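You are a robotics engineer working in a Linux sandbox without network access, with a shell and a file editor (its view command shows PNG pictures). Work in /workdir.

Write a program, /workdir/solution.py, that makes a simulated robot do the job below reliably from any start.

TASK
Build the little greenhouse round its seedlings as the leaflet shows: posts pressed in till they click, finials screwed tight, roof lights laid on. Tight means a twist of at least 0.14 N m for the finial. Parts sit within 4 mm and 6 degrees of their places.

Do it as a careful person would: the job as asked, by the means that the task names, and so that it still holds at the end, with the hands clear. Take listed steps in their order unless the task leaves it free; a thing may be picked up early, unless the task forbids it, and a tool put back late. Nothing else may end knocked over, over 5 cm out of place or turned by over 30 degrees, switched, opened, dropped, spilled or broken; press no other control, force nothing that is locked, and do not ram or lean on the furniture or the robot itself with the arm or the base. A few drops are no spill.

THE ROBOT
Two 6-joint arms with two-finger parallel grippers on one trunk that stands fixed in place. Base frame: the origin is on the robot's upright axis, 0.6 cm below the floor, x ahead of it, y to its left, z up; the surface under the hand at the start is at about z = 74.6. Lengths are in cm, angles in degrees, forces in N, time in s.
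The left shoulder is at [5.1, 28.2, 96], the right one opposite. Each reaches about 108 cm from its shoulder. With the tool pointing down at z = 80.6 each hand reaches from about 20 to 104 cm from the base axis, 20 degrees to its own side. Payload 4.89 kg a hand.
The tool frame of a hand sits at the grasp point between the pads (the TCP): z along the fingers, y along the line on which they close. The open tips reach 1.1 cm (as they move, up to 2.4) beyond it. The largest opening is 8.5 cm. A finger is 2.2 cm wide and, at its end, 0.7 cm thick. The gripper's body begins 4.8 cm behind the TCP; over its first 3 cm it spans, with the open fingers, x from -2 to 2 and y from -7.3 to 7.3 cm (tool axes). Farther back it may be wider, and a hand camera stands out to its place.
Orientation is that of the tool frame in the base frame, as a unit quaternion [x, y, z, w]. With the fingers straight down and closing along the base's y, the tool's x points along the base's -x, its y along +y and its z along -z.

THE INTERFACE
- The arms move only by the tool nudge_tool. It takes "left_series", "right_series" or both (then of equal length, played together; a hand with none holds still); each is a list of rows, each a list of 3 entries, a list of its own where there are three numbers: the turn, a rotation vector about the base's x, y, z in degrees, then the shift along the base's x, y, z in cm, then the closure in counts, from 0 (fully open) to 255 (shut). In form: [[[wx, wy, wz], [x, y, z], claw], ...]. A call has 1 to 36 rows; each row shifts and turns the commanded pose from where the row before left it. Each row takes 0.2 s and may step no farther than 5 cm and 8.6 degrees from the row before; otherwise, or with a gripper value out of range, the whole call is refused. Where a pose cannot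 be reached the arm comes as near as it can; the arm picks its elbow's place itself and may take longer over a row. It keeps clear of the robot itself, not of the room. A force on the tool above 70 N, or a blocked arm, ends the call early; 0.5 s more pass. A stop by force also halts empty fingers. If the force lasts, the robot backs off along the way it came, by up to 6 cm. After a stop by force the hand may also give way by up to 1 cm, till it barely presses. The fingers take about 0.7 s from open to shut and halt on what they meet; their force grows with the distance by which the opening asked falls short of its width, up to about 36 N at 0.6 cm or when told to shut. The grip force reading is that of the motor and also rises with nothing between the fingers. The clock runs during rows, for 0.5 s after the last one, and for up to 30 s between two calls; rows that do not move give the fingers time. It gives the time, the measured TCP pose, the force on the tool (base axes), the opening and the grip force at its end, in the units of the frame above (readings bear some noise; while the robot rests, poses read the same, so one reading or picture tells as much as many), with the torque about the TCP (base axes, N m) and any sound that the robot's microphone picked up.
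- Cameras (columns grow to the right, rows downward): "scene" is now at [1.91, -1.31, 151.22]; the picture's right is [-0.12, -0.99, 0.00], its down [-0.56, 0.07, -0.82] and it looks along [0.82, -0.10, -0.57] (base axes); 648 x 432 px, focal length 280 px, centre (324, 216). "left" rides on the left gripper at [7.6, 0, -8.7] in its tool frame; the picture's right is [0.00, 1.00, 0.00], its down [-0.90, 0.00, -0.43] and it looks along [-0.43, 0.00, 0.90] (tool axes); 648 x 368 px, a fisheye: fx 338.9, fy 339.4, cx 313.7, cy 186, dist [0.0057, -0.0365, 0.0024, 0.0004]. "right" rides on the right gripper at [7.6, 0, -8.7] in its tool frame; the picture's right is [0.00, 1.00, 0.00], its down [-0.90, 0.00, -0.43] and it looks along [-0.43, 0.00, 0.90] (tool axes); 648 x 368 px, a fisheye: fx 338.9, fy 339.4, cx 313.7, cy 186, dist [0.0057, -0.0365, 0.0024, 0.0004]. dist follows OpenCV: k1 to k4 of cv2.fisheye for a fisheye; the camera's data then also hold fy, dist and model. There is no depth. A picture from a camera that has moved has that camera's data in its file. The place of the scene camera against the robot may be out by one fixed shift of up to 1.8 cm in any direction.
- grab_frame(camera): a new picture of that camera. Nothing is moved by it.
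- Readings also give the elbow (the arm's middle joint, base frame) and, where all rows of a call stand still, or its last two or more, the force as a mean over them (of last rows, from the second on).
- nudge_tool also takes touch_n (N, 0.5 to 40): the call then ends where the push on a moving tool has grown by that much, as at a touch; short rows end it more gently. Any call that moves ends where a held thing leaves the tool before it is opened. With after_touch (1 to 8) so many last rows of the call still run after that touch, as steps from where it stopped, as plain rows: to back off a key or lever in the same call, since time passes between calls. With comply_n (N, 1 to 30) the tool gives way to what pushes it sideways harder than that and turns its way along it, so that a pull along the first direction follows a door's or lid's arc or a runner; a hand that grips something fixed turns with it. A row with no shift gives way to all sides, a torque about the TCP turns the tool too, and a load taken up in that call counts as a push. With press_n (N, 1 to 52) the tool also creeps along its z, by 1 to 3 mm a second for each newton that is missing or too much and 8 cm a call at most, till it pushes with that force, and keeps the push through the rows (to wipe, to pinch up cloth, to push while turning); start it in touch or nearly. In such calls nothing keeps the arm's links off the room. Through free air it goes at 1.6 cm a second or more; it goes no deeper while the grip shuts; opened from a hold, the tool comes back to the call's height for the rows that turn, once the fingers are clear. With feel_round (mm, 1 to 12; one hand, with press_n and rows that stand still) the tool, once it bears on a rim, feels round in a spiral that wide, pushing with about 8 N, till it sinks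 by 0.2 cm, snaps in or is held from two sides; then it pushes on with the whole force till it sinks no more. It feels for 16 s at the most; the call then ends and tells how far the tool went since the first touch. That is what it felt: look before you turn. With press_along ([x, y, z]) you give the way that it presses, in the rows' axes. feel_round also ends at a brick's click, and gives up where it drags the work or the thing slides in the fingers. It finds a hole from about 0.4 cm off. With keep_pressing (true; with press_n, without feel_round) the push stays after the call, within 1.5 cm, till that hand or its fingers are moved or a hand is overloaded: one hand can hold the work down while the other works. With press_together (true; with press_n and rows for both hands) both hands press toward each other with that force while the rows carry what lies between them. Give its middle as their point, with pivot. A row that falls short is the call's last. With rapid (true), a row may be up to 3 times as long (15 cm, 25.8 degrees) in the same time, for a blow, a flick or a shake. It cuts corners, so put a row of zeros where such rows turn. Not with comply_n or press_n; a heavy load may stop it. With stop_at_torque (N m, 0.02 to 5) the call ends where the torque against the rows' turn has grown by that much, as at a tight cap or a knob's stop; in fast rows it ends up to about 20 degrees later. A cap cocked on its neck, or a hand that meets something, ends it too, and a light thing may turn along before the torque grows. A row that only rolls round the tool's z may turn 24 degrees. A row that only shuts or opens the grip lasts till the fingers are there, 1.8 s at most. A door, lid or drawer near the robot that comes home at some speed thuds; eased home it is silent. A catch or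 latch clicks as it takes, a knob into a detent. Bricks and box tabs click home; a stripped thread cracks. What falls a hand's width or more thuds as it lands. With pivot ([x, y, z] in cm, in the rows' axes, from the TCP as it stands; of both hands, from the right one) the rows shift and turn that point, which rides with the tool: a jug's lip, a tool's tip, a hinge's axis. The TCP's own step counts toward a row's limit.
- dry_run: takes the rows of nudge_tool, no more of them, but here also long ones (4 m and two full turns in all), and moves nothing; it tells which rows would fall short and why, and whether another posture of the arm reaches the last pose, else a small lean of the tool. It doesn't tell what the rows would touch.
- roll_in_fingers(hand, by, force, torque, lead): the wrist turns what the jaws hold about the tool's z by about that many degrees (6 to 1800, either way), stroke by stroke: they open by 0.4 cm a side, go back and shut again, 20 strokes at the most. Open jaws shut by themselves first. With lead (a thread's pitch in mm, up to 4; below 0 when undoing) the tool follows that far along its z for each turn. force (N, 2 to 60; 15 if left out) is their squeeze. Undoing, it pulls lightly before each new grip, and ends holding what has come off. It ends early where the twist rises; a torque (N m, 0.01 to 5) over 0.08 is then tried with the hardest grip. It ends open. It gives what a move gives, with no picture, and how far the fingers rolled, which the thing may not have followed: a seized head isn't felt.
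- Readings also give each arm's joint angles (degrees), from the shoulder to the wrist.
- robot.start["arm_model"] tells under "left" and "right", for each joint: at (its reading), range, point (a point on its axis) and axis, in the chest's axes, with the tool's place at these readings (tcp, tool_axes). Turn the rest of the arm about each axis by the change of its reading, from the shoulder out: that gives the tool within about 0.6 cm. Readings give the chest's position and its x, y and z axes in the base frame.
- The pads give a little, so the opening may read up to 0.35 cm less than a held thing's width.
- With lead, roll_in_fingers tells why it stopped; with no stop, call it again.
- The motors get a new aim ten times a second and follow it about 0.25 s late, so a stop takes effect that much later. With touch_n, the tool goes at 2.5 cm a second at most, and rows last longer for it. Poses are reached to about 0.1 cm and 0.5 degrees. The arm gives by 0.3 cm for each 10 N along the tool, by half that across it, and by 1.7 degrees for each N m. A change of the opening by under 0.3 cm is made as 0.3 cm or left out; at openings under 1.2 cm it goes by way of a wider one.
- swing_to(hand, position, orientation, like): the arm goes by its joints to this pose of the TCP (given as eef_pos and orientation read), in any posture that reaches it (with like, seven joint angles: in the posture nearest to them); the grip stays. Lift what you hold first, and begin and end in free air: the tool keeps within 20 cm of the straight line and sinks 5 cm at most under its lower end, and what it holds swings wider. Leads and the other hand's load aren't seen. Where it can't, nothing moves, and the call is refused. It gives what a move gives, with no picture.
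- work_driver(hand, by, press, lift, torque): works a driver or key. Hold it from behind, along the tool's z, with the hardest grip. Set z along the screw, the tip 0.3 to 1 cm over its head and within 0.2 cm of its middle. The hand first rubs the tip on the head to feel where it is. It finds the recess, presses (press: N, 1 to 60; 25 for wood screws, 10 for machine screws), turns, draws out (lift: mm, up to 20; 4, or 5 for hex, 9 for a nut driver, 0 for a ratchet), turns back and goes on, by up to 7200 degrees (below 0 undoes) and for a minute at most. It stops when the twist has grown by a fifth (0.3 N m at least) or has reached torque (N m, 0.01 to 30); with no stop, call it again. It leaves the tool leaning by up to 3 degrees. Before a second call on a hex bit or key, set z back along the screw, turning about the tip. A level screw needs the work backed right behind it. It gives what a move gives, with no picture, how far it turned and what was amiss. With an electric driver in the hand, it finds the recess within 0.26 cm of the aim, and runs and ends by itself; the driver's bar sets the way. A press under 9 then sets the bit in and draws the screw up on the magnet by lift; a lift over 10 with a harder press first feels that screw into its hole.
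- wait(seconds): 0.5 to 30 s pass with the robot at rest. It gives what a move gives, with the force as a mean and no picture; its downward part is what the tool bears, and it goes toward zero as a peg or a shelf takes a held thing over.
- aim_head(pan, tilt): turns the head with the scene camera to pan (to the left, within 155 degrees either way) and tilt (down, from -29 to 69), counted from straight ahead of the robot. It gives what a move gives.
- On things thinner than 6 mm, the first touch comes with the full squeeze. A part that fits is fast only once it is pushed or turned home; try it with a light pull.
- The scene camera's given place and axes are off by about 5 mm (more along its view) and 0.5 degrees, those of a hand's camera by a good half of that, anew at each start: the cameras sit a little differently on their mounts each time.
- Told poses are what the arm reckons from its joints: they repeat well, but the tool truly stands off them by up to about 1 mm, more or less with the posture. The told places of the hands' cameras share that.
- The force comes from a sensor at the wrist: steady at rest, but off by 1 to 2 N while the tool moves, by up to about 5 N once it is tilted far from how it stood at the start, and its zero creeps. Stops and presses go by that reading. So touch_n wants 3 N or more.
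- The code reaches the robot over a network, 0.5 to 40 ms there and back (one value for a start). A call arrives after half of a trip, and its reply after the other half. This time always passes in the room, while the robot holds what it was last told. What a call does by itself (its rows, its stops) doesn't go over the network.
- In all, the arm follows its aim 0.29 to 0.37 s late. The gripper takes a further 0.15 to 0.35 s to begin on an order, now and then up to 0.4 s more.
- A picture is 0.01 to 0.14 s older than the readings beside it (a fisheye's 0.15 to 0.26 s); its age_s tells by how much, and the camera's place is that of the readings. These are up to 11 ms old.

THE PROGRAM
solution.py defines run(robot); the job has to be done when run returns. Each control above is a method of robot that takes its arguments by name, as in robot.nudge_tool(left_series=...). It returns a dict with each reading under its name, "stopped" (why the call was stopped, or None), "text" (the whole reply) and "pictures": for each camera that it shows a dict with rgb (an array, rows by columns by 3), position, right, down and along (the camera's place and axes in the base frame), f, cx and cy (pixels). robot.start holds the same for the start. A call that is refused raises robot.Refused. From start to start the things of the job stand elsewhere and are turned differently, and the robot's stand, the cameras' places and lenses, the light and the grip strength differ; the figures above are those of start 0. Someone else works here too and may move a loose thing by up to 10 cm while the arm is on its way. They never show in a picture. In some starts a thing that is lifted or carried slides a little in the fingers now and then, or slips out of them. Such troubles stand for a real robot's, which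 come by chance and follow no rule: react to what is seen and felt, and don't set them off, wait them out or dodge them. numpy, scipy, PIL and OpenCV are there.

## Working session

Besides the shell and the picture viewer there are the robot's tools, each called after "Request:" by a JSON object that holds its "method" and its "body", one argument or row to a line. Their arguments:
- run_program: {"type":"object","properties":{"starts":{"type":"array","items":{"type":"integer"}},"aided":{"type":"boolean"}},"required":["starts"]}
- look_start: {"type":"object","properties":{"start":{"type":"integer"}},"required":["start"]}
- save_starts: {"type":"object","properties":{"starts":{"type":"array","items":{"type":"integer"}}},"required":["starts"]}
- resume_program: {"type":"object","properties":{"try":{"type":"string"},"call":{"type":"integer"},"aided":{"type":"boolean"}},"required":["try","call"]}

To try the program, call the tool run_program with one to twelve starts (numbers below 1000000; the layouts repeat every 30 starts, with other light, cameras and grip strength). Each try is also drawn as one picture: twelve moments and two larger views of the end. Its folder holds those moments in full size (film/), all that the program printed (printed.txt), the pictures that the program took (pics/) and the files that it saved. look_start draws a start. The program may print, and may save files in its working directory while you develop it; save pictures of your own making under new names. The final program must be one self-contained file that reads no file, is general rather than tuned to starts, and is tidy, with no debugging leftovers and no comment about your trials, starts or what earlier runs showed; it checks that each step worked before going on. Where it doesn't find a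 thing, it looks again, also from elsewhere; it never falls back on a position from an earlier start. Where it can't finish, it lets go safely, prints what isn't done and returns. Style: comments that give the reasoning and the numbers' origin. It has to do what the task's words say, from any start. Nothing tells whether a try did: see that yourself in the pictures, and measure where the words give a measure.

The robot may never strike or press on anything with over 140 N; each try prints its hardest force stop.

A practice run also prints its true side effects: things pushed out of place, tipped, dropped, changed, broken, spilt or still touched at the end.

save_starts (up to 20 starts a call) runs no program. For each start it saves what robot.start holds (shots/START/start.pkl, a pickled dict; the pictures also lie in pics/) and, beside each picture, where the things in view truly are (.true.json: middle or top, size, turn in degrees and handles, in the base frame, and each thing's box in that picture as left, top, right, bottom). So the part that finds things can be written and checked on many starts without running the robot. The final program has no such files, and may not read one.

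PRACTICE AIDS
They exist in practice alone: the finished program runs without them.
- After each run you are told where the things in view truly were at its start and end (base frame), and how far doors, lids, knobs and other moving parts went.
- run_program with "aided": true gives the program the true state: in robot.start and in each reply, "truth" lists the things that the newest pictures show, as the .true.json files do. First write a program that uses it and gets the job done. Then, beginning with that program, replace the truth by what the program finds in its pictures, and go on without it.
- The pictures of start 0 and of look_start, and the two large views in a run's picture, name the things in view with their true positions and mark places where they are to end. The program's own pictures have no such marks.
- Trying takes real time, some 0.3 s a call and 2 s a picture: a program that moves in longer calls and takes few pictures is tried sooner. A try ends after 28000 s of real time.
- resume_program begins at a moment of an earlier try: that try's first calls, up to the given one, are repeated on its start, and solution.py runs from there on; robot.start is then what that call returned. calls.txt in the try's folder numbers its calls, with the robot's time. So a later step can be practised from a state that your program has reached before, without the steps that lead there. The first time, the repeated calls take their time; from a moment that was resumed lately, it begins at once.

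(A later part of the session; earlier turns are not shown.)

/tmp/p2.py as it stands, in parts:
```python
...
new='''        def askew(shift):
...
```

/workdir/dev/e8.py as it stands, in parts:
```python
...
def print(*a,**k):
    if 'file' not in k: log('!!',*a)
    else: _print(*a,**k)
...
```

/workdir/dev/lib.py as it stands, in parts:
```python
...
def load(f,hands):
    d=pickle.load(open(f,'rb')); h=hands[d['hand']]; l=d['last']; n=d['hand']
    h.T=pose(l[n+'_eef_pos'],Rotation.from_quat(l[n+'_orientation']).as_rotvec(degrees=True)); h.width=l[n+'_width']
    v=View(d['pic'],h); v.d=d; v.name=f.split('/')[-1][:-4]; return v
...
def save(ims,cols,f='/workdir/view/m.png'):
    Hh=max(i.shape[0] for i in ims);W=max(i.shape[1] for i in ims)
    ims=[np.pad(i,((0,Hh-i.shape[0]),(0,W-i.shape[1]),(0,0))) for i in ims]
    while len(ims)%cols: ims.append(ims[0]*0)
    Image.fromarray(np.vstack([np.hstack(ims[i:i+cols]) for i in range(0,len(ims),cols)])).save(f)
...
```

Request:
{"method": "run_program", "body": {
  "starts": [720,721,722,723,724,725,726,727,728,729]
}}

```text
start 720: the program ran to its end; ended at 1424 s after 671 calls; force stops 0; side effects: none; picture: runs/042_start720/film.png
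truly, at the start (base frame, cm): greenhouse plinth middle [82.2, -7.6, 75.0], turned -176.0 degrees; potted seedling middle [64.5, -14.6, 76.9], turned -169.0 degrees; potted seedling middle [71.3, -30.1, 76.9], turned 173.0 degrees; potted seedling middle [69.9, -44.1, 76.9], turned 88.0 degrees; potted seedling middle [62.9, -32.9, 76.9], turned -105.0 degrees; potted seedling middle [62.9, -41.1, 76.9], turned -147.0 degrees; long pane middle [97.9, 24.9, 79.3], turned -90.0 degrees; short pane middle [88.9, 25.0, 79.3], turned -90.0 degrees; long pane middle [93.4, 24.9, 79.3], turned -90.0 degrees; short pane middle [84.4, 25.0, 79.3], turned -90.0 degrees; gable middle [92.0, 44.0, 77.0], turned -122.0 degrees; roof light middle [80.8, -30.9, 75.2], turned 86.0 degrees; gable middle [64.6, 28.0, 77.0], turned 150.0 degrees; roof light middle [98.3, -32.9, 75.2], turned 177.0 degrees; ridge beam middle [66.1, 5.2, 74.3], turned -97.0 degrees; corner post middle [73.7, 30.5, 80.4], turned -85.0 degrees
truly, at the end (base frame, cm): greenhouse plinth middle [74.1, -7.8, 75.0], turned -162.0 degrees; potted seedling middle [69.3, -12.4, 78.1], turned -167.0 degrees; potted seedling middle [67.5, -7.1, 78.1], turned 128.0 degrees; potted seedling middle [78.8, -3.2, 78.1], turned -25.0 degrees; potted seedling middle [80.7, -8.6, 78.1], turned -83.0 degrees; long pane middle [72.0, -1.8, 81.1], turned 18.0 degrees; short pane middle [64.8, -10.8, 81.1], turned -72.0 degrees; long pane middle [76.0, -13.8, 81.1], turned 18.0 degrees; short pane middle [83.3, -4.7, 81.1], turned 108.0 degrees; gable middle [83.3, -4.6, 89.5], turned -162.0 degrees; roof light middle [75.6, -12.5, 89.6], turned 19.0 degrees; gable middle [64.8, -10.9, 89.5], turned 18.0 degrees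; roof light middle [72.5, -3.0, 89.6], turned -161.0 degrees; ridge beam middle [74.1, -7.8, 91.4], turned 19.0 degrees; corner post middle [62.8, -4.9, 81.0], turned -162.0 degrees; corner post middle [66.8, -16.9, 81.0], turned -71.0 degrees
the finial is not where it was; trying again
the long pane has slipped out; trying again
the short pane has slipped out; trying again
the short pane has slipped out; trying again
the beam has slipped out; trying again
The greenhouse is built.

start 721: the program ran to its end; ended at 1236 s after 553 calls; force stops 0; side effects: none; picture: runs/042_start721/film.png
truly, at the start (base frame, cm): greenhouse plinth middle [81.3, 4.5, 75.4], turned 79.0 degrees; potted seedling middle [74.7, -31.5, 77.3], turned 81.0 degrees; potted seedling middle [107.3, -26.4, 77.3], turned 137.0 degrees; potted seedling middle [66.3, -29.9, 77.3], turned -126.0 degrees; potted seedling middle [69.4, -21.8, 77.3], turned -159.0 degrees; potted seedling middle [78.9, -40.1, 77.3], turned 88.0 degrees; long pane middle [97.6, 33.7, 79.7], turned -84.0 degrees; short pane middle [88.6, 32.7, 79.7], turned -84.0 degrees; long pane middle [93.1, 33.2, 79.7], turned -84.0 degrees; short pane middle [84.2, 32.2, 79.7], turned -84.0 degrees; gable middle [89.1, 46.1, 77.5], turned -82.0 degrees; roof light middle [85.8, -27.7, 75.6], turned -88.0 degrees; gable middle [61.9, 9.2, 77.5], turned 10.0 degrees; roof light middle [94.5, -24.2, 75.6], turned -90.0 degrees; ridge beam middle [66.9, 0.2, 74.7], turned -88.0 degrees; corner post middle [74.1, 36.9, 80.8], turned -90.0 degrees
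truly, at the end (base frame, cm): greenhouse plinth middle [81.5, 6.2, 75.4], turned 93.0 degrees; potted seedling middle [79.2, 0.1, 78.5], turned 99.0 degrees; potted seedling middle [78.4, 12.1, 78.5], turned 127.0 degrees; potted seedling middle [84.7, 0.3, 78.5], turned -151.0 degrees; potted seedling middle [81.5, 6.2, 78.5], turned -140.0 degrees; potted seedling middle [84.0, 12.4, 78.5], turned 136.0 degrees; long pane middle [75.3, 5.9, 81.5], turned -87.0 degrees; short pane middle [82.1, -3.6, 81.5], turned 3.0 degrees; long pane middle [87.8, 6.6, 81.5], turned -87.0 degrees; short pane middle [80.9, 16.0, 81.5], turned 3.0 degrees; gable middle [82.1, -3.5, 89.9], turned -87.0 degrees; roof light middle [86.5, 6.5, 90.0], turned -87.0 degrees; gable middle [80.9, 16.0, 89.9], turned 93.0 degrees; roof light middle [76.5, 6.0, 90.0], turned 93.0 degrees; ridge beam middle [81.5, 6.3, 91.8], turned -87.0 degrees; corner post middle [87.3, 16.4, 81.4], turned -177.0 degrees
the arm meets something on its way to the plinth; trying again
The greenhouse is built.

start 722: the program ran to its end; ended at 1264 s after 552 calls; force stops 0; side effects: none; picture: runs/042_start722/film.png
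truly, at the start (base frame, cm): greenhouse plinth middle [86.6, -6.2, 74.8], turned -1.0 degrees; potted seedling middle [63.8, -34.6, 76.7], turned -28.0 degrees; potted seedling middle [85.9, -22.4, 76.7], turned -89.0 degrees; potted seedling middle [72.0, -54.7, 76.7], turned 27.0 degrees; potted seedling middle [73.7, -33.2, 76.7], turned 96.0 degrees; potted seedling middle [66.4, -47.0, 76.7], turned 172.0 degrees; long pane middle [99.4, 16.8, 79.1], turned -105.0 degrees; short pane middle [90.8, 19.2, 79.1], turned -105.0 degrees; long pane middle [95.1, 18.0, 79.1], turned -105.0 degrees; short pane middle [86.4, 20.4, 79.1], turned -105.0 degrees; gable middle [68.1, 16.5, 76.8], turned -1.0 degrees; roof light middle [81.5, -37.7, 75.0], turned -94.0 degrees; gable middle [72.6, 21.1, 76.8], turned -6.0 degrees; roof light middle [99.9, -45.7, 75.0], turned -48.0 degrees; ridge beam middle [63.0, -6.5, 74.1], turned 90.0 degrees; corner post middle [79.3, 31.4, 80.2], turned -97.0 degrees
truly, at the end (base frame, cm): greenhouse plinth middle [72.7, -4.5, 74.8], turned -2.0 degrees; potted seedling middle [78.7, -7.5, 77.9], turned -30.0 degrees; potted seedling middle [66.8, -1.6, 77.9], turned -149.0 degrees; potted seedling middle [78.8, -1.9, 77.9], turned 102.0 degrees; potted seedling middle [66.7, -7.1, 77.9], turned 111.0 degrees; long pane middle [72.9, 1.8, 80.9], turned 178.0 degrees; short pane middle [63.0, -4.3, 80.9], turned 88.0 degrees; long pane middle [72.5, -10.9, 80.9], turned 178.0 degrees; short pane middle [82.5, -4.8, 80.9], turned 88.0 degrees; gable middle [62.9, -4.3, 89.3], turned -2.0 degrees; roof light middle [72.6, -9.5, 89.4], turned 179.0 degrees; gable middle [82.5, -4.8, 89.3], turned -2.0 degrees; roof light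 middle [72.9, 0.4, 89.4], turned -1.0 degrees; ridge beam middle [72.7, -4.5, 91.2], turned -1.0 degrees; corner post middle [82.7, 1.5, 80.8], turned 178.0 degrees; corner post middle [62.7, -10.6, 80.8], turned 178.0 degrees
The greenhouse is built.

start 723: the program ran to its end; ended at 1216 s after 526 calls; force stops 0; side effects: none; picture: runs/042_start723/film.png
truly, at the start (base frame, cm): greenhouse plinth middle [77.7, -15.1, 75.5], turned -83.0 degrees; potted seedling middle [94.4, -25.8, 77.4], turned 56.0 degrees; potted seedling middle [59.4, -43.3, 77.4], turned 176.0 degrees; potted seedling middle [74.2, -42.1, 77.4], turned -11.0 degrees; potted seedling middle [69.8, -33.4, 77.4], turned -52.0 degrees; potted seedling middle [68.5, -55.9, 77.4], turned 167.0 degrees; long pane middle [94.3, 14.1, 79.8], turned -85.0 degrees; short pane middle [85.3, 13.2, 79.8], turned -85.0 degrees; long pane middle [89.8, 13.7, 79.8], turned -85.0 degrees; short pane middle [80.9, 12.8, 79.8], turned -85.0 degrees; gable middle [60.8, 14.6, 77.6], turned 6.0 degrees; roof light middle [82.6, -41.5, 75.7], turned -91.0 degrees; gable middle [67.2, 16.2, 77.6], turned -1.0 degrees; roof light middle [95.0, -45.5, 75.7], turned 87.0 degrees; ridge beam middle [63.0, -20.8, 74.8], turned 92.0 degrees; corner post middle [73.1, 19.9, 80.9], turned -89.0 degrees
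truly, at the end (base frame, cm): greenhouse plinth middle [69.6, -11.3, 75.5], turned -99.0 degrees; potted seedling middle [67.7, -4.9, 78.6], turned -162.0 degrees; potted seedling middle [69.7, -11.3, 78.6], turned -148.0 degrees; potted seedling middle [71.5, -17.6, 78.6], turned -35.0 degrees; potted seedling middle [66.0, -16.8, 78.6], turned -47.0 degrees; potted seedling middle [73.4, -5.7, 78.6], turned -142.0 degrees; long pane middle [63.4, -10.3, 81.6], turned -99.0 degrees; short pane middle [71.1, -1.6, 81.6], turned -9.0 degrees; long pane middle [75.8, -12.2, 81.6], turned -99.0 degrees; short pane middle [68.1, -21.0, 81.6], turned -9.0 degrees; gable middle [68.2, -21.0, 90.0], turned -99.0 degrees; roof light middle [64.8, -10.6, 90.2], turned -99.0 degrees; gable middle [71.2, -1.6, 90.0], turned -99.0 degrees; roof light middle [74.6, -12.1, 90.2], turned 81.0 degrees; ridge beam middle [69.7, -11.4, 92.0], turned 81.0 degrees; corner post middle [64.9, -0.6, 81.5], turned -99.0 degrees
The greenhouse is built.

start 724: the program ran to its end; ended at 1311 s after 573 calls; force stops 0; side effects: none; picture: runs/042_start724/film.png
truly, at the start (base frame, cm): greenhouse plinth middle [86.2, -0.2, 75.8], turned -40.0 degrees; potted seedling middle [70.4, -45.4, 77.7], turned -116.0 degrees; potted seedling middle [76.0, -37.1, 77.7], turned 102.0 degrees; potted seedling middle [79.0, -22.8, 77.7], turned -102.0 degrees; potted seedling middle [67.5, -36.6, 77.7], turned -14.0 degrees; potted seedling middle [70.1, -22.0, 77.7], turned 114.0 degrees; long pane middle [97.1, 26.4, 80.2], turned -92.0 degrees; short pane middle [88.1, 26.7, 80.2], turned -92.0 degrees; long pane middle [92.6, 26.5, 80.2], turned -92.0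 degrees; short pane middle [83.6, 26.9, 80.2], turned -92.0 degrees; gable middle [69.4, 42.6, 77.9], turned 86.0 degrees; roof light middle [88.3, -31.1, 76.0], turned -89.0 degrees; gable middle [65.8, 25.4, 77.9], turned -30.0 degrees; roof light middle [103.8, -27.2, 76.0], turned -90.0 degrees; ridge beam middle [68.1, -5.2, 75.1], turned -90.0 degrees; corner post middle [77.1, 32.8, 81.2], turned -87.0 degrees
truly, at the end (base frame, cm): greenhouse plinth middle [74.4, -0.5, 75.8], turned -69.0 degrees; potted seedling middle [74.4, -0.5, 78.9], turned -81.0 degrees; potted seedling middle [74.0, -7.1, 78.9], turned 138.0 degrees; potted seedling middle [79.2, -5.1, 78.9], turned -111.0 degrees; potted seedling middle [74.9, 6.1, 78.9], turned 52.0 degrees; potted seedling middle [69.7, 4.1, 78.9], turned -75.0 degrees; long pane middle [68.5, -2.8, 82.0], turned -69.0 degrees; short pane middle [78.0, -9.6, 82.0], turned 21.0 degrees; long pane middle [80.3, 1.9, 82.0], turned -69.0 degrees; short pane middle [70.8, 8.6, 82.0], turned 21.0 degrees; gable middle [70.8, 8.6, 90.3], turned 111.0 degrees; roof light middle [79.0, 1.4, 90.5], turned -68.0 degrees; gable middle [78.0, -9.6, 90.3], turned -69.0 degrees; roof light middle [69.8, -2.4, 90.5], turned 112.0 degrees; ridge beam middle [74.4, -0.5, 92.3], turned 112.0 degrees; corner post middle [64.9, 6.3, 81.9], turned -68.0 degrees
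the pot is not where it was; trying again
The greenhouse is built.

start 725: the program ran to its end; ended at 1193 s after 539 calls; force stops 0; side effects: none; picture: runs/042_start725/film.png
truly, at the start (base frame, cm): greenhouse plinth middle [78.4, -4.2, 74.2], turned -85.0 degrees; potted seedling middle [101.0, -37.9, 76.1], turned -168.0 degrees; potted seedling middle [94.6, -50.1, 76.1], turned 172.0 degrees; potted seedling middle [74.4, -32.7, 76.1], turned 115.0 degrees; potted seedling middle [74.2, -50.2, 76.1], turned -32.0 degrees; potted seedling middle [66.0, -22.6, 76.1], turned -147.0 degrees; long pane middle [94.7, 24.0, 78.5], turned -89.0 degrees; short pane middle [85.7, 23.9, 78.5], turned -89.0 degrees; long pane middle [90.2, 23.9, 78.5], turned -89.0 degrees; short pane middle [81.2, 23.9, 78.5], turned -89.0 degrees; gable middle [58.2, 33.4, 76.3], turned 8.0 degrees; roof light middle [87.6, -35.2, 74.4], turned -86.0 degrees; gable middle [66.6, 17.5, 76.3], turned -170.0 degrees; roof light middle [98.5, -17.0, 74.4], turned 91.0 degrees; ridge beam middle [63.9, -6.3, 73.5], turned -84.0 degrees; corner post middle [71.8, 33.7, 79.6], turned -85.0 degrees
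truly, at the end (base frame, cm): greenhouse plinth middle [74.4, -2.5, 74.2], turned -129.0 degrees; potted seedling middle [76.0, 4.0, 77.3], turned 146.0 degrees; potted seedling middle [80.4, 0.4, 77.3], turned -152.0 degrees; potted seedling middle [72.8, -8.8, 77.3], turned 170.0 degrees; potted seedling middle [74.4, -2.4, 77.3], turned 6.0 degrees; potted seedling middle [68.4, -5.3, 77.3], turned -155.0 degrees; long pane middle [69.5, 1.5, 80.3], turned 51.0 degrees; short pane middle [68.2, -10.0, 80.3], turned -39.0 degrees; long pane middle [79.2, -6.5, 80.3], turned 51.0 degrees; short pane middle [80.6, 5.2, 80.3], turned -39.0 degrees; gable middle [68.1, -10.0, 88.7], turned 50.0 degrees; roof light middle [78.2, -5.6, 88.9], turned -129.0 degrees; gable middle [80.6, 5.1, 88.7], turned -130.0 degrees; roof light middle [70.5, 0.7, 88.9], turned -129.0 degrees; ridge beam middle [74.4, -2.5, 90.7], turned 51.0 degrees; corner post middle [63.3, -6.0, 80.2], turned -129.0 degrees
the pot is not where it was; trying again
the roof light has slid in the fingers; trying again
The greenhouse is built.

start 726: the program ran to its end; ended at 1245 s after 558 calls; force stops 0; side effects: none; picture: runs/042_start726/film.png
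truly, at the start (base frame, cm): greenhouse plinth middle [81.5, -10.7, 75.3], turned 63.0 degrees; potted seedling middle [73.0, -29.9, 77.2], turned -97.0 degrees; potted seedling middle [75.0, -37.4, 77.2], turned -55.0 degrees; potted seedling middle [75.3, -48.3, 77.2], turned -10.0 degrees; potted seedling middle [75.4, -57.0, 77.2], turned -3.0 degrees; potted seedling middle [66.6, -36.9, 77.2], turned 90.0 degrees; long pane middle [96.2, 20.2, 79.6], turned -100.0 degrees; short pane middle [87.3, 21.7, 79.6], turned -100.0 degrees; long pane middle [91.7, 20.9, 79.6], turned -100.0 degrees; short pane middle [82.9, 22.4, 79.6], turned -100.0 degrees; gable middle [64.3, 29.6, 77.4], turned 180.0 degrees; roof light middle [83.2, -38.4, 75.5], turned -90.0 degrees; gable middle [68.9, 21.4, 77.4], turned -6.0 degrees; roof light middle [92.1, -39.3, 75.5], turned -89.0 degrees; ridge beam middle [61.9, -7.1, 74.6], turned -96.0 degrees; corner post middle [75.5, 25.2, 80.7], turned -94.0 degrees
truly, at the end (base frame, cm): greenhouse plinth middle [72.1, -7.0, 75.3], turned 77.0 degrees; potted seedling middle [70.8, -0.5, 78.4], turned -126.0 degrees; potted seedling middle [76.2, -1.8, 78.4], turned -10.0 degrees; potted seedling middle [68.0, -12.2, 78.4], turned 24.0 degrees; potted seedling middle [73.5, -13.5, 78.4], turned -16.0 degrees; potted seedling middle [72.0, -7.0, 78.4], turned 122.0 degrees; long pane middle [66.0, -5.5, 81.4], turned -103.0 degrees; short pane middle [69.8, -16.5, 81.4], turned -13.0 degrees; long pane middle [78.2, -8.4, 81.4], turned -103.0 degrees; short pane middle [74.3, 2.5, 81.4], turned -13.0 degrees; gable middle [69.9, -16.6, 89.8], turned 77.0 degrees; roof light middle [76.9, -8.2, 90.0], turned -103.0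 degrees; gable middle [74.3, 2.5, 89.8], turned -103.0 degrees; roof light middle [67.3, -5.8, 90.0], turned -103.0 degrees; ridge beam middle [72.0, -7.1, 91.8], turned -103.0 degrees; corner post middle [68.2, 4.0, 81.3], turned -103.0 degrees
The greenhouse is built.

start 727: the program ran to its end; ended at 1293 s after 559 calls; force stops 0; side effects: none; picture: runs/042_start727/film.png
truly, at the start (base frame, cm): greenhouse plinth middle [82.7, -6.2, 75.2], turned -100.0 degrees; potted seedling middle [68.4, -21.9, 77.1], turned 5.0 degrees; potted seedling middle [58.8, -52.0, 77.1], turned 143.0 degrees; potted seedling middle [93.4, -27.9, 77.1], turned -24.0 degrees; potted seedling middle [65.9, -28.9, 77.1], turned -118.0 degrees; potted seedling middle [71.4, -43.9, 77.1], turned -39.0 degrees; long pane middle [100.4, 18.0, 79.5], turned -105.0 degrees; short pane middle [91.7, 20.3, 79.5], turned -105.0 degrees; long pane middle [96.0, 19.2, 79.5], turned -105.0 degrees; short pane middle [87.4, 21.5, 79.5], turned -105.0 degrees; gable middle [66.4, 32.8, 77.3], turned 176.0 degrees; roof light middle [80.6, -38.2, 75.4], turned -97.0 degrees; gable middle [68.9, 17.2, 77.3], turned -7.0 degrees; roof light middle [97.8, -44.0, 75.4], turned -55.0 degrees; ridge beam middle [66.9, -6.2, 74.5], turned -81.0 degrees; corner post middle [80.2, 31.5, 80.6], turned -96.0 degrees
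truly, at the end (base frame, cm): greenhouse plinth middle [71.5, -4.4, 75.2], turned -99.0 degrees; potted seedling middle [67.9, -9.8, 78.3], turned -3.0 degrees; potted seedling middle [73.4, -10.7, 78.3], turned 133.0 degrees; potted seedling middle [69.7, 2.0, 78.3], turned -47.0 degrees; potted seedling middle [75.2, 1.1, 78.3], turned -99.0 degrees; potted seedling middle [71.5, -4.3, 78.3], turned -2.0 degrees; long pane middle [65.3, -3.4, 81.3], turned 81.0 degrees; short pane middle [69.9, -14.0, 81.3], turned 171.0 degrees; long pane middle [77.7, -5.3, 81.3], turned 81.0 degrees; short pane middle [73.0, 5.3, 81.3], turned 171.0 degrees; gable middle [70.0, -14.0, 89.7], turned 81.0 degrees; roof light middle [76.4, -5.0, 89.8], turned -99.0 degrees; gable middle [72.9, 5.3, 89.7], turned 81.0 degrees; roof light middle [66.5, -3.6, 89.8], turned 81.0 degrees; ridge beam middle [71.4, -4.4, 91.6], turned -99.0 degrees; corner post middle [76.2, -15.0, 81.2], turned 171.0 degrees
The greenhouse is built.

start 728: the program ran to its end; ended at 1304 s after 585 calls; force stops 0; side effects: none; picture: runs/042_start728/film.png
truly, at the start (base frame, cm): greenhouse plinth middle [87.1, -5.8, 74.9], turned 79.0 degrees; potted seedling middle [75.3, -34.9, 76.8], turned -139.0 degrees; potted seedling middle [79.2, -25.5, 76.8], turned -68.0 degrees; potted seedling middle [77.1, -48.7, 76.8], turned 27.0 degrees; potted seedling middle [70.6, -18.0, 76.8], turned -61.0 degrees; potted seedling middle [68.1, -38.6, 76.8], turned 88.0 degrees; long pane middle [98.5, 33.0, 79.3], turned -73.0 degrees; short pane middle [89.9, 30.4, 79.3], turned -73.0 degrees; long pane middle [94.2, 31.7, 79.3], turned -73.0 degrees; short pane middle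 [85.6, 29.1, 79.3], turned -73.0 degrees; gable middle [62.0, 27.9, 77.0], turned -178.0 degrees; roof light middle [89.6, -34.8, 75.1], turned -94.0 degrees; gable middle [70.7, 19.0, 77.0], turned 7.0 degrees; roof light middle [111.1, -33.5, 75.1], turned -121.0 degrees; ridge beam middle [66.2, 6.0, 74.2], turned -79.0 degrees; corner post middle [74.6, 35.2, 80.3], turned -85.0 degrees
truly, at the end (base frame, cm): greenhouse plinth middle [81.3, 2.2, 74.9], turned 94.0 degrees; potted seedling middle [78.2, 8.0, 78.0], turned -154.0 degrees; potted seedling middle [78.9, -4.0, 78.0], turned -50.0 degrees; potted seedling middle [84.5, -3.6, 78.0], turned 12.0 degrees; potted seedling middle [81.2, 2.1, 78.0], turned -57.0 degrees; potted seedling middle [83.7, 8.3, 78.0], turned 135.0 degrees; long pane middle [75.0, 1.8, 81.1], turned -86.0 degrees; short pane middle [80.6, 11.9, 81.1], turned 4.0 degrees; long pane middle [87.6, 2.6, 81.1], turned -86.0 degrees; short pane middle [81.9, -7.6, 81.1], turned 4.0 degrees; gable middle [82.0, -7.6, 89.4], turned 94.0 degrees; roof light middle [86.2, 2.5, 89.6], turned -86.0 degrees; gable middle [80.6, 11.9, 89.4], turned -86.0 degrees; roof light middle [76.3, 1.8, 89.6], turned -86.0 degrees; ridge beam middle [81.2, 2.2, 91.4], turned -86.0 degrees; corner post middle [74.3, 11.5, 81.0], turned -86.0 degrees
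the gable has slipped out; trying again
The greenhouse is built.

start 729: the program ran to its end; ended at 1204 s after 534 calls; force stops 0; side effects: none; picture: runs/042_start729/film.png
truly, at the start (base frame, cm): greenhouse plinth middle [81.5, 1.9, 75.9], turned -85.0 degrees; potted seedling middle [69.5, -38.1, 77.8], turned -20.0 degrees; potted seedling middle [63.9, -11.8, 77.8], turned -10.0 degrees; potted seedling middle [83.1, -16.3, 77.8], turned 90.0 degrees; potted seedling middle [61.3, -24.6, 77.8], turned -12.0 degrees; potted seedling middle [60.6, -42.2, 77.8], turned 157.0 degrees; long pane middle [98.4, 28.9, 80.2], turned -86.0 degrees; short pane middle [89.5, 28.3, 80.2], turned -86.0 degrees; long pane middle [93.9, 28.6, 80.2], turned -86.0 degrees; short pane middle [85.0, 28.0, 80.2], turned -86.0 degrees; gable middle [72.0, 40.1, 77.9], turned -87.0 degrees; roof light middle [78.7, -34.6, 76.1], turned -99.0 degrees; gable middle [71.3, 26.5, 77.9], turned 0.0 degrees; roof light middle [97.9, -38.5, 76.1], turned -130.0 degrees; ridge beam middle [67.1, 3.6, 75.2], turned 77.0 degrees; corner post middle [77.6, 34.0, 81.3], turned -93.0 degrees
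truly, at the end (base frame, cm): greenhouse plinth middle [81.4, 1.9, 75.9], turned -86.0 degrees; potted seedling middle [78.3, 7.6, 79.0], turned -16.0 degrees; potted seedling middle [81.5, 1.9, 79.0], turned -4.0 degrees; potted seedling middle [83.8, 8.2, 79.0], turned 110.0 degrees; potted seedling middle [84.8, -3.9, 79.0], turned 8.0 degrees; potted seedling middle [79.2, -4.3, 79.0], turned -169.0 degrees; long pane middle [75.2, 1.5, 82.0], turned -85.0 degrees; short pane middle [80.7, 11.7, 82.0], turned 4.0 degrees; long pane middle [87.7, 2.4, 82.0], turned -85.0 degrees; short pane middle [82.2, -7.8, 82.0], turned 4.0 degrees; gable middle [82.2, -7.8, 90.4], turned -86.0 degrees; roof light middle [76.5, 1.6, 90.5], turned -86.0 degrees; gable middle [80.7, 11.7, 90.4], turned 94.0 degrees; roof light middle [86.4, 2.3, 90.5], turned -86.0 degrees; ridge beam middle [81.5, 1.9, 92.3], turned -86.0 degrees; corner post middle [86.9, 12.2, 81.9], turned -176.0 degrees
The greenhouse is built.
```

```bash
cd /workdir && ls runs/042_start720/pics | tail -6 && cat > dev/last.py <<'E'
import sys,glob,re
from PIL import Image,ImageDraw
runs=sorted(glob.glob(f'/workdir/runs/{sys.argv[1]}_start*'))
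W,H=486,276
im=Image.new('RGB',(W*3,H*((len(runs)+2)//3)))
for i,r in enumerate(runs):
    p=sorted(glob.glob(r+'/pics/*.png')+glob.glob(r+'/pics/*.jpg'),key=lambda f:int(re.findall(r'(\d+)_',f.split('/')[-1])[0]))[-1]
    t=Image.open(p).convert('RGB').resize((W,H),Image.LANCZOS); ImageDraw.Draw(t).text((3,3),r.split('start')[-1],fill='yellow')
    im.paste(t,(i%3*W,i//3*H))
im.save('/workdir/view/last.png')
E
python dev/last.py 042
```

```text
717_right.json
717_right.png
719_right.json
719_right.png
727_right.json
727_right.png
```

View /workdir/view/last.png

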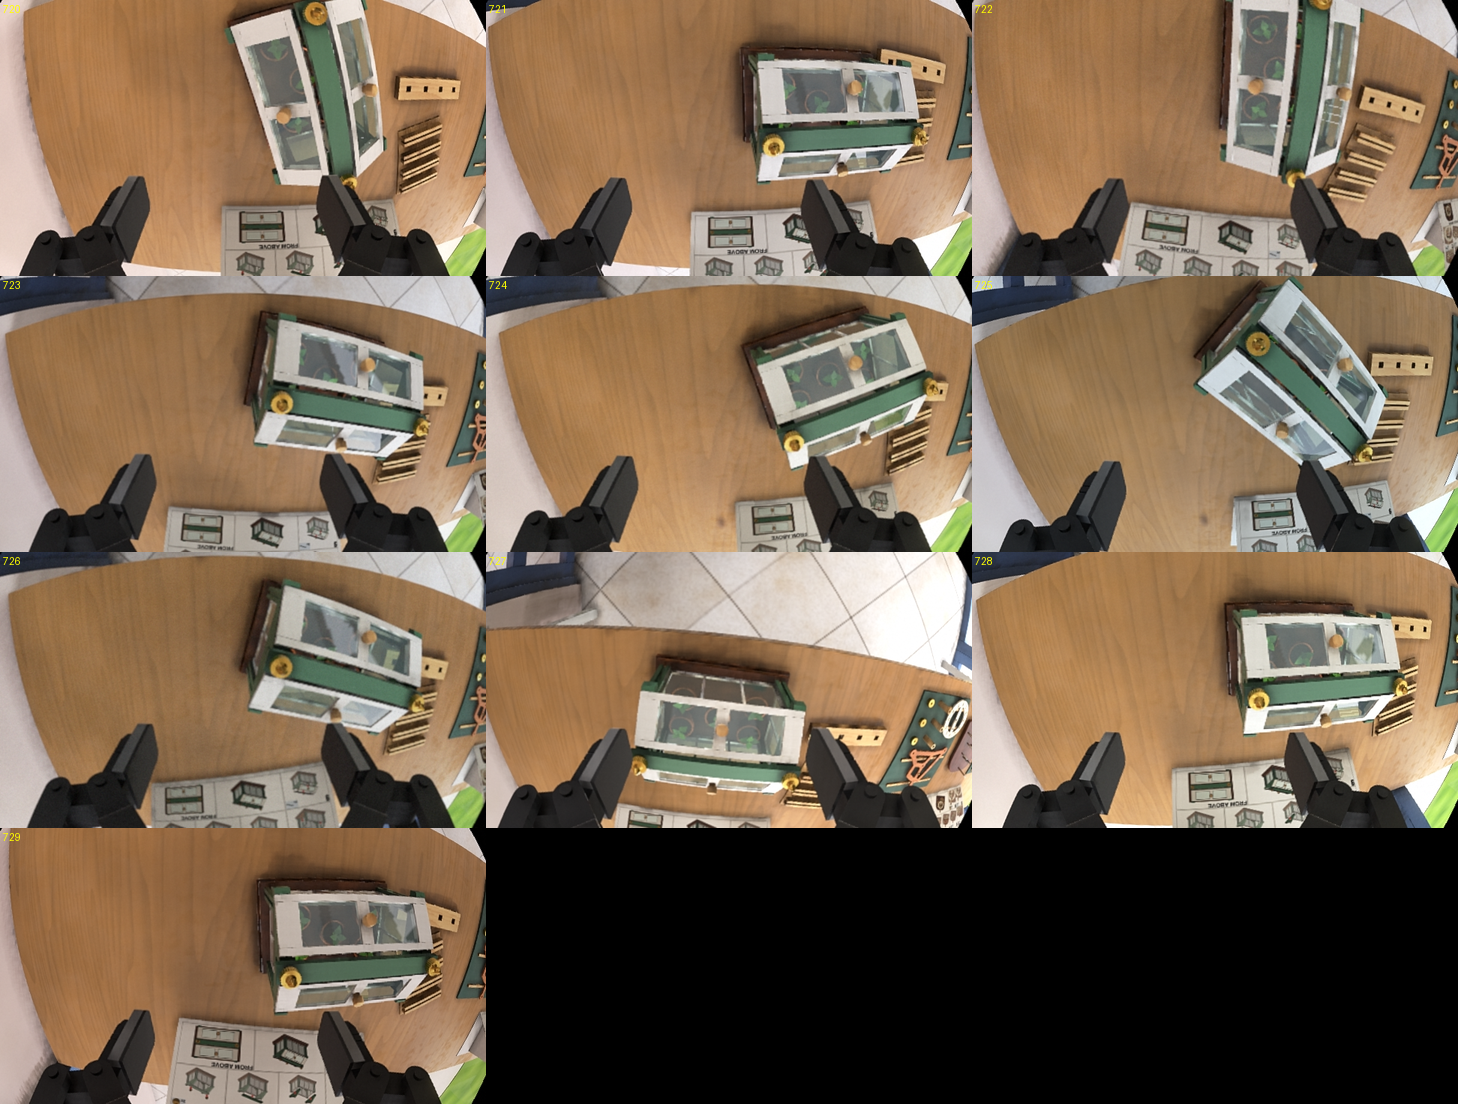

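```bash
cd /workdir && ls runs/042_start721; head -c 1500 runs/042_start721/calls.txt; echo; grep -n "roll_in" runs/042_start72[02]/calls.txt | cut -c1-220 | head -20; sed -n 20,60p runs/042_start721/calls.txt | cut -c1-200; ls runs/042_start721/pics | grep png | head -40 | tr '\n' ' '
```

```text
calls.txt
film
film.png
pics
printed.txt
solution.py
1 2.1 s nudge_tool
2 2.1 s grab_frame
3 4.0 s nudge_tool
4 4.0 s grab_frame
5 6.8 s nudge_tool
6 9.2 s nudge_tool
7 9.2 s grab_frame
8 11.7 s nudge_tool
9 11.7 s grab_frame
10 15.0 s nudge_tool
11 15.0 s grab_frame
12 17.1 s nudge_tool
13 17.1 s grab_frame
14 21.0 s nudge_tool
15 24.2 s nudge_tool
16 24.2 s grab_frame
17 26.7 s nudge_tool
18 26.7 s grab_frame
19 30.0 s nudge_tool
20 30.0 s grab_frame
21 32.1 s nudge_tool
22 32.1 s grab_frame
23 57.4 s nudge_tool
24 57.4 s grab_frame
25 58.7 s nudge_tool
26 58.7 s grab_frame
27 59.8 s nudge_tool
28 62.9 s nudge_tool
29 64.1 s nudge_tool
30 67.8 s nudge_tool
31 67.8 s grab_frame
32 69.8 s nudge_tool
33 69.9 s grab_frame
34 72.8 s nudge_tool
35 72.8 s grab_frame
36 75.4 s nudge_tool
37 75.4 s grab_frame
38 77.5 s nudge_tool
39 77.5 s grab_frame
40 80.2 s nudge_tool
41 80.2 s grab_frame
42 89.9 s nudge_tool
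43 89.9 s grab_frame
44 91.2 s nudge_tool
45 91.2 s grab_frame
46 92.3 s nudge_tool
47 95.3 s nudge_tool
48 97.2 s nudge_tool
49 101.7 s nudge_tool
50 102.9 s nudge_tool
51 104.3 s nudge_tool
52 107.2 s nudge_tool
53 107.2 s grab_frame
54 109.5 s nudge_tool
55 109.5 s grab_frame
56 112.4 s nudge_tool
57 112.4 s grab_frame
58 116.1 s nudge_tool
59 116.1 s grab_frame
60 117.4 s nudge_tool
61 117.4 s grab_frame
62 118.5 s nudge_tool
63 121.5 s nudge_tool
64 122.4 s nudge_tool
65 124.5 s nudge_tool
66 126.1 s nudge_tool
67 129.2 s nudge_tool
68 129.2 s grab_frame
69 130.5 s nudge_tool
70 130.5 s grab_frame
71 131.5 s nudge_tool
72
runs/042_start720/calls.txt:597:597 1037.3 s roll_in_fingers
runs/042_start720/calls.txt:598:598 1099.7 s roll_in_fingers
runs/042_start720/calls.txt:600:600 1149.9 s roll_in_fingers
runs/042_start720/calls.txt:623:623 1241.3 s roll_in_fingers
runs/042_start720/calls.txt:625:625 1296.9 s roll_in_fingers
runs/042_start720/calls.txt:627:627 1348.4 s roll_in_fingers
runs/042_start722/calls.txt:482:482 879.3 s roll_in_fingers
runs/042_start722/calls.txt:483:483 940.1 s roll_in_fingers
runs/042_start722/calls.txt:486:486 991.8 s roll_in_fingers
runs/042_start722/calls.txt:506:506 1082.0 s roll_in_fingers
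runs/042_start722/calls.txt:508:508 1138.1 s roll_in_fingers
runs/042_start722/calls.txt:509:509 1187.3 s roll_in_fingers
20 30.0 s grab_frame
21 32.1 s nudge_tool
22 32.1 s grab_frame
23 57.4 s nudge_tool
24 57.4 s grab_frame
25 58.7 s nudge_tool
26 58.7 s grab_frame
27 59.8 s nudge_tool
28 62.9 s nudge_tool
29 64.1 s nudge_tool
30 67.8 s nudge_tool
31 67.8 s grab_frame
32 69.8 s nudge_tool
33 69.9 s grab_frame
34 72.8 s nudge_tool
35 72.8 s grab_frame
36 75.4 s nudge_tool
37 75.4 s grab_frame
38 77.5 s nudge_tool
39 77.5 s grab_frame
40 80.2 s nudge_tool
41 80.2 s grab_frame
42 89.9 s nudge_tool
43 89.9 s grab_frame
44 91.2 s nudge_tool
45 91.2 s grab_frame
46 92.3 s nudge_tool
47 95.3 s nudge_tool
48 97.2 s nudge_tool
49 101.7 s nudge_tool
50 102.9 s nudge_tool
51 104.3 s nudge_tool
52 107.2 s nudge_tool
53 107.2 s grab_frame
54 109.5 s nudge_tool
55 109.5 s grab_frame
56 112.4 s nudge_tool
57 112.4 s grab_frame
58 116.1 s nudge_tool
59 116.1 s grab_frame
60 117.4 s nudge_tool
000_left.png 000_right.png 000_scene.png 002_left.png 004_right.png 008_right.png 010_right.png 013_right.png 015_right.png 019_left.png 022_left.png 024_left.png 027_left.png 030_left.png 032_left.png 038_left.png 041_left.png 043_left.png 046_left.png 048_left.png 050_left.png 053_left.png 055_left.png 066_left.png 068_left.png 070_left.png 073_left.png 075_left.png 084_left.png 086_left.png 098_left.png 102_right.png 104_right.png 112_right.png 114_right.png 123_right.png 126_right.png 128_right.png 135_right.png 137_right.png 
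```

```bash
cd /workdir && cat > dev/mont.py <<'E'
import sys,glob,json
from PIL import Image,ImageDraw
fs=sys.argv[1:]
W,H=648,368
im=Image.new('RGB',(W*2,H*((len(fs)+1)//2)))
for i,f in enumerate(fs):
    r,n=f.split(':'); ps=sorted(glob.glob(f'/workdir/runs/{r}/pics/*.png'))
    p=min(ps,key=lambda p:abs(int(p.split('/')[-1].split('_')[0])-int(n)))
    t=Image.open(p).convert('RGB').resize((W,H)); ImageDraw.Draw(t).text((3,3),r+' '+p.split('/')[-1],fill='yellow')
    im.paste(t,(i%2*W,i//2*H)); print(p.split('/')[-1],json.load(open(p[:-3]+'json')).get('position'))
im.save('/workdir/view/m.png')
E
python dev/mont.py 042_start721:32 042_start721:41 042_start721:55 042_start721:66 042_start720:590 042_start722:470
```

```text
032_left.png [78.35, 14.98, 91.13]
041_left.png [61.97, 16.68, 116.87]
055_left.png [79.1, 13.78, 91.07]
066_left.png [70.79, 6.29, 116.9]
588_left.png [61.68, 41.9, 88.08]
473_left.png [63.12, 4.74, 102.07]
```

View /workdir/view/m.png

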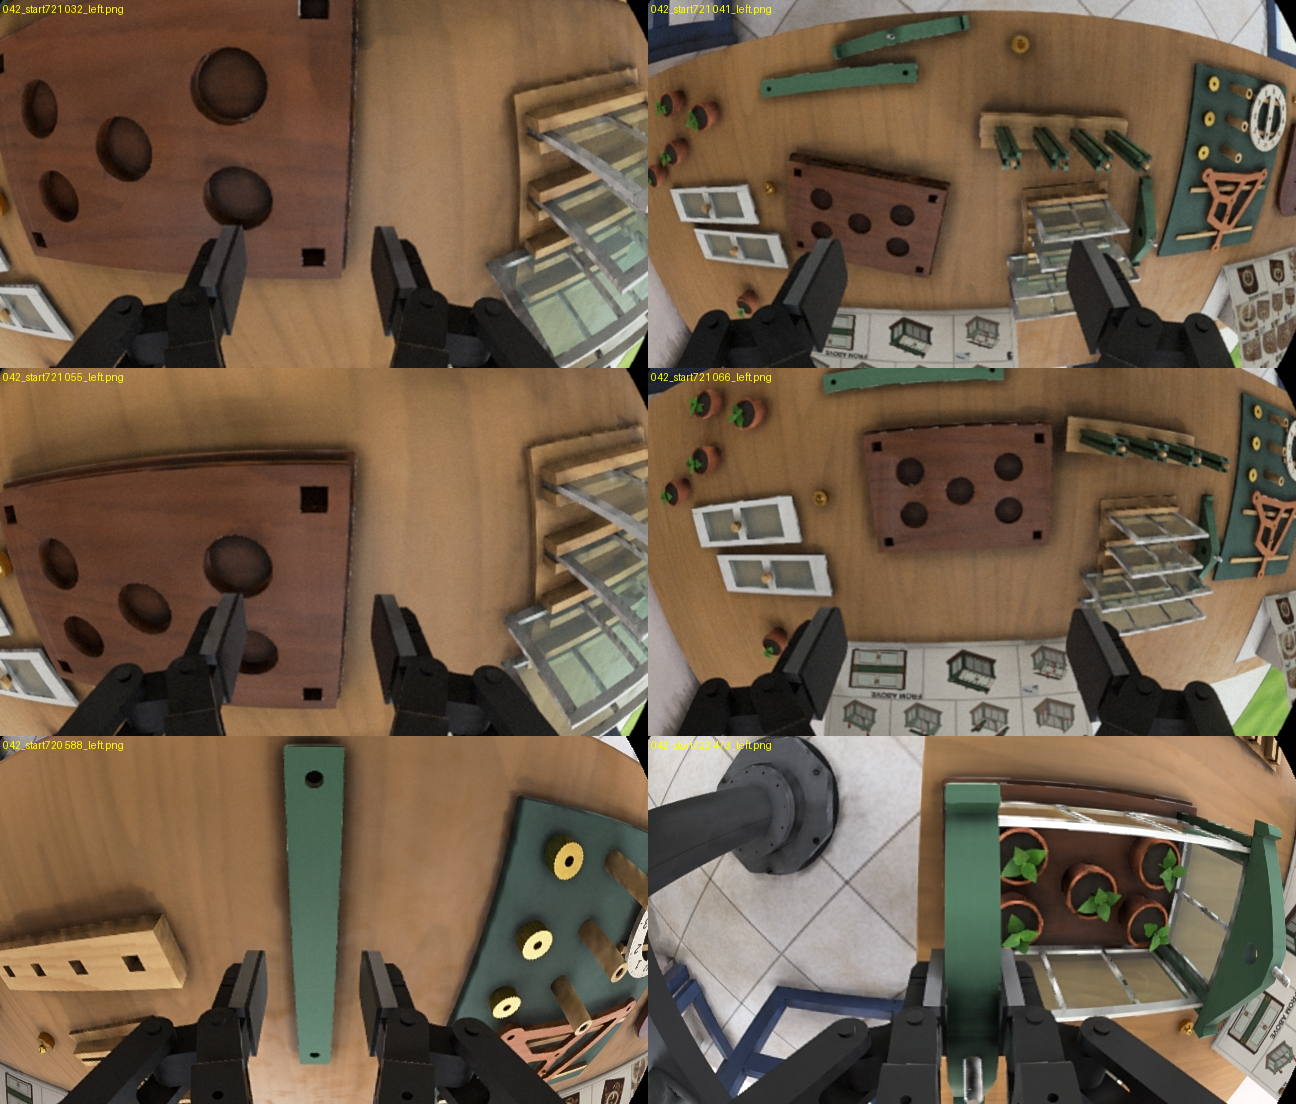

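```bash
cd /workdir && python dev/mont.py 042_start720:555 042_start720:582 042_start720:640 042_start720:727
```

```text
553_left.png [77.48, 5.56, 98.19]
584_left.png [58.52, 4.21, 115.63]
640_right.png [76.21, -7.19, 106.93]
727_right.png [66.11, -18.46, 115.89]
```

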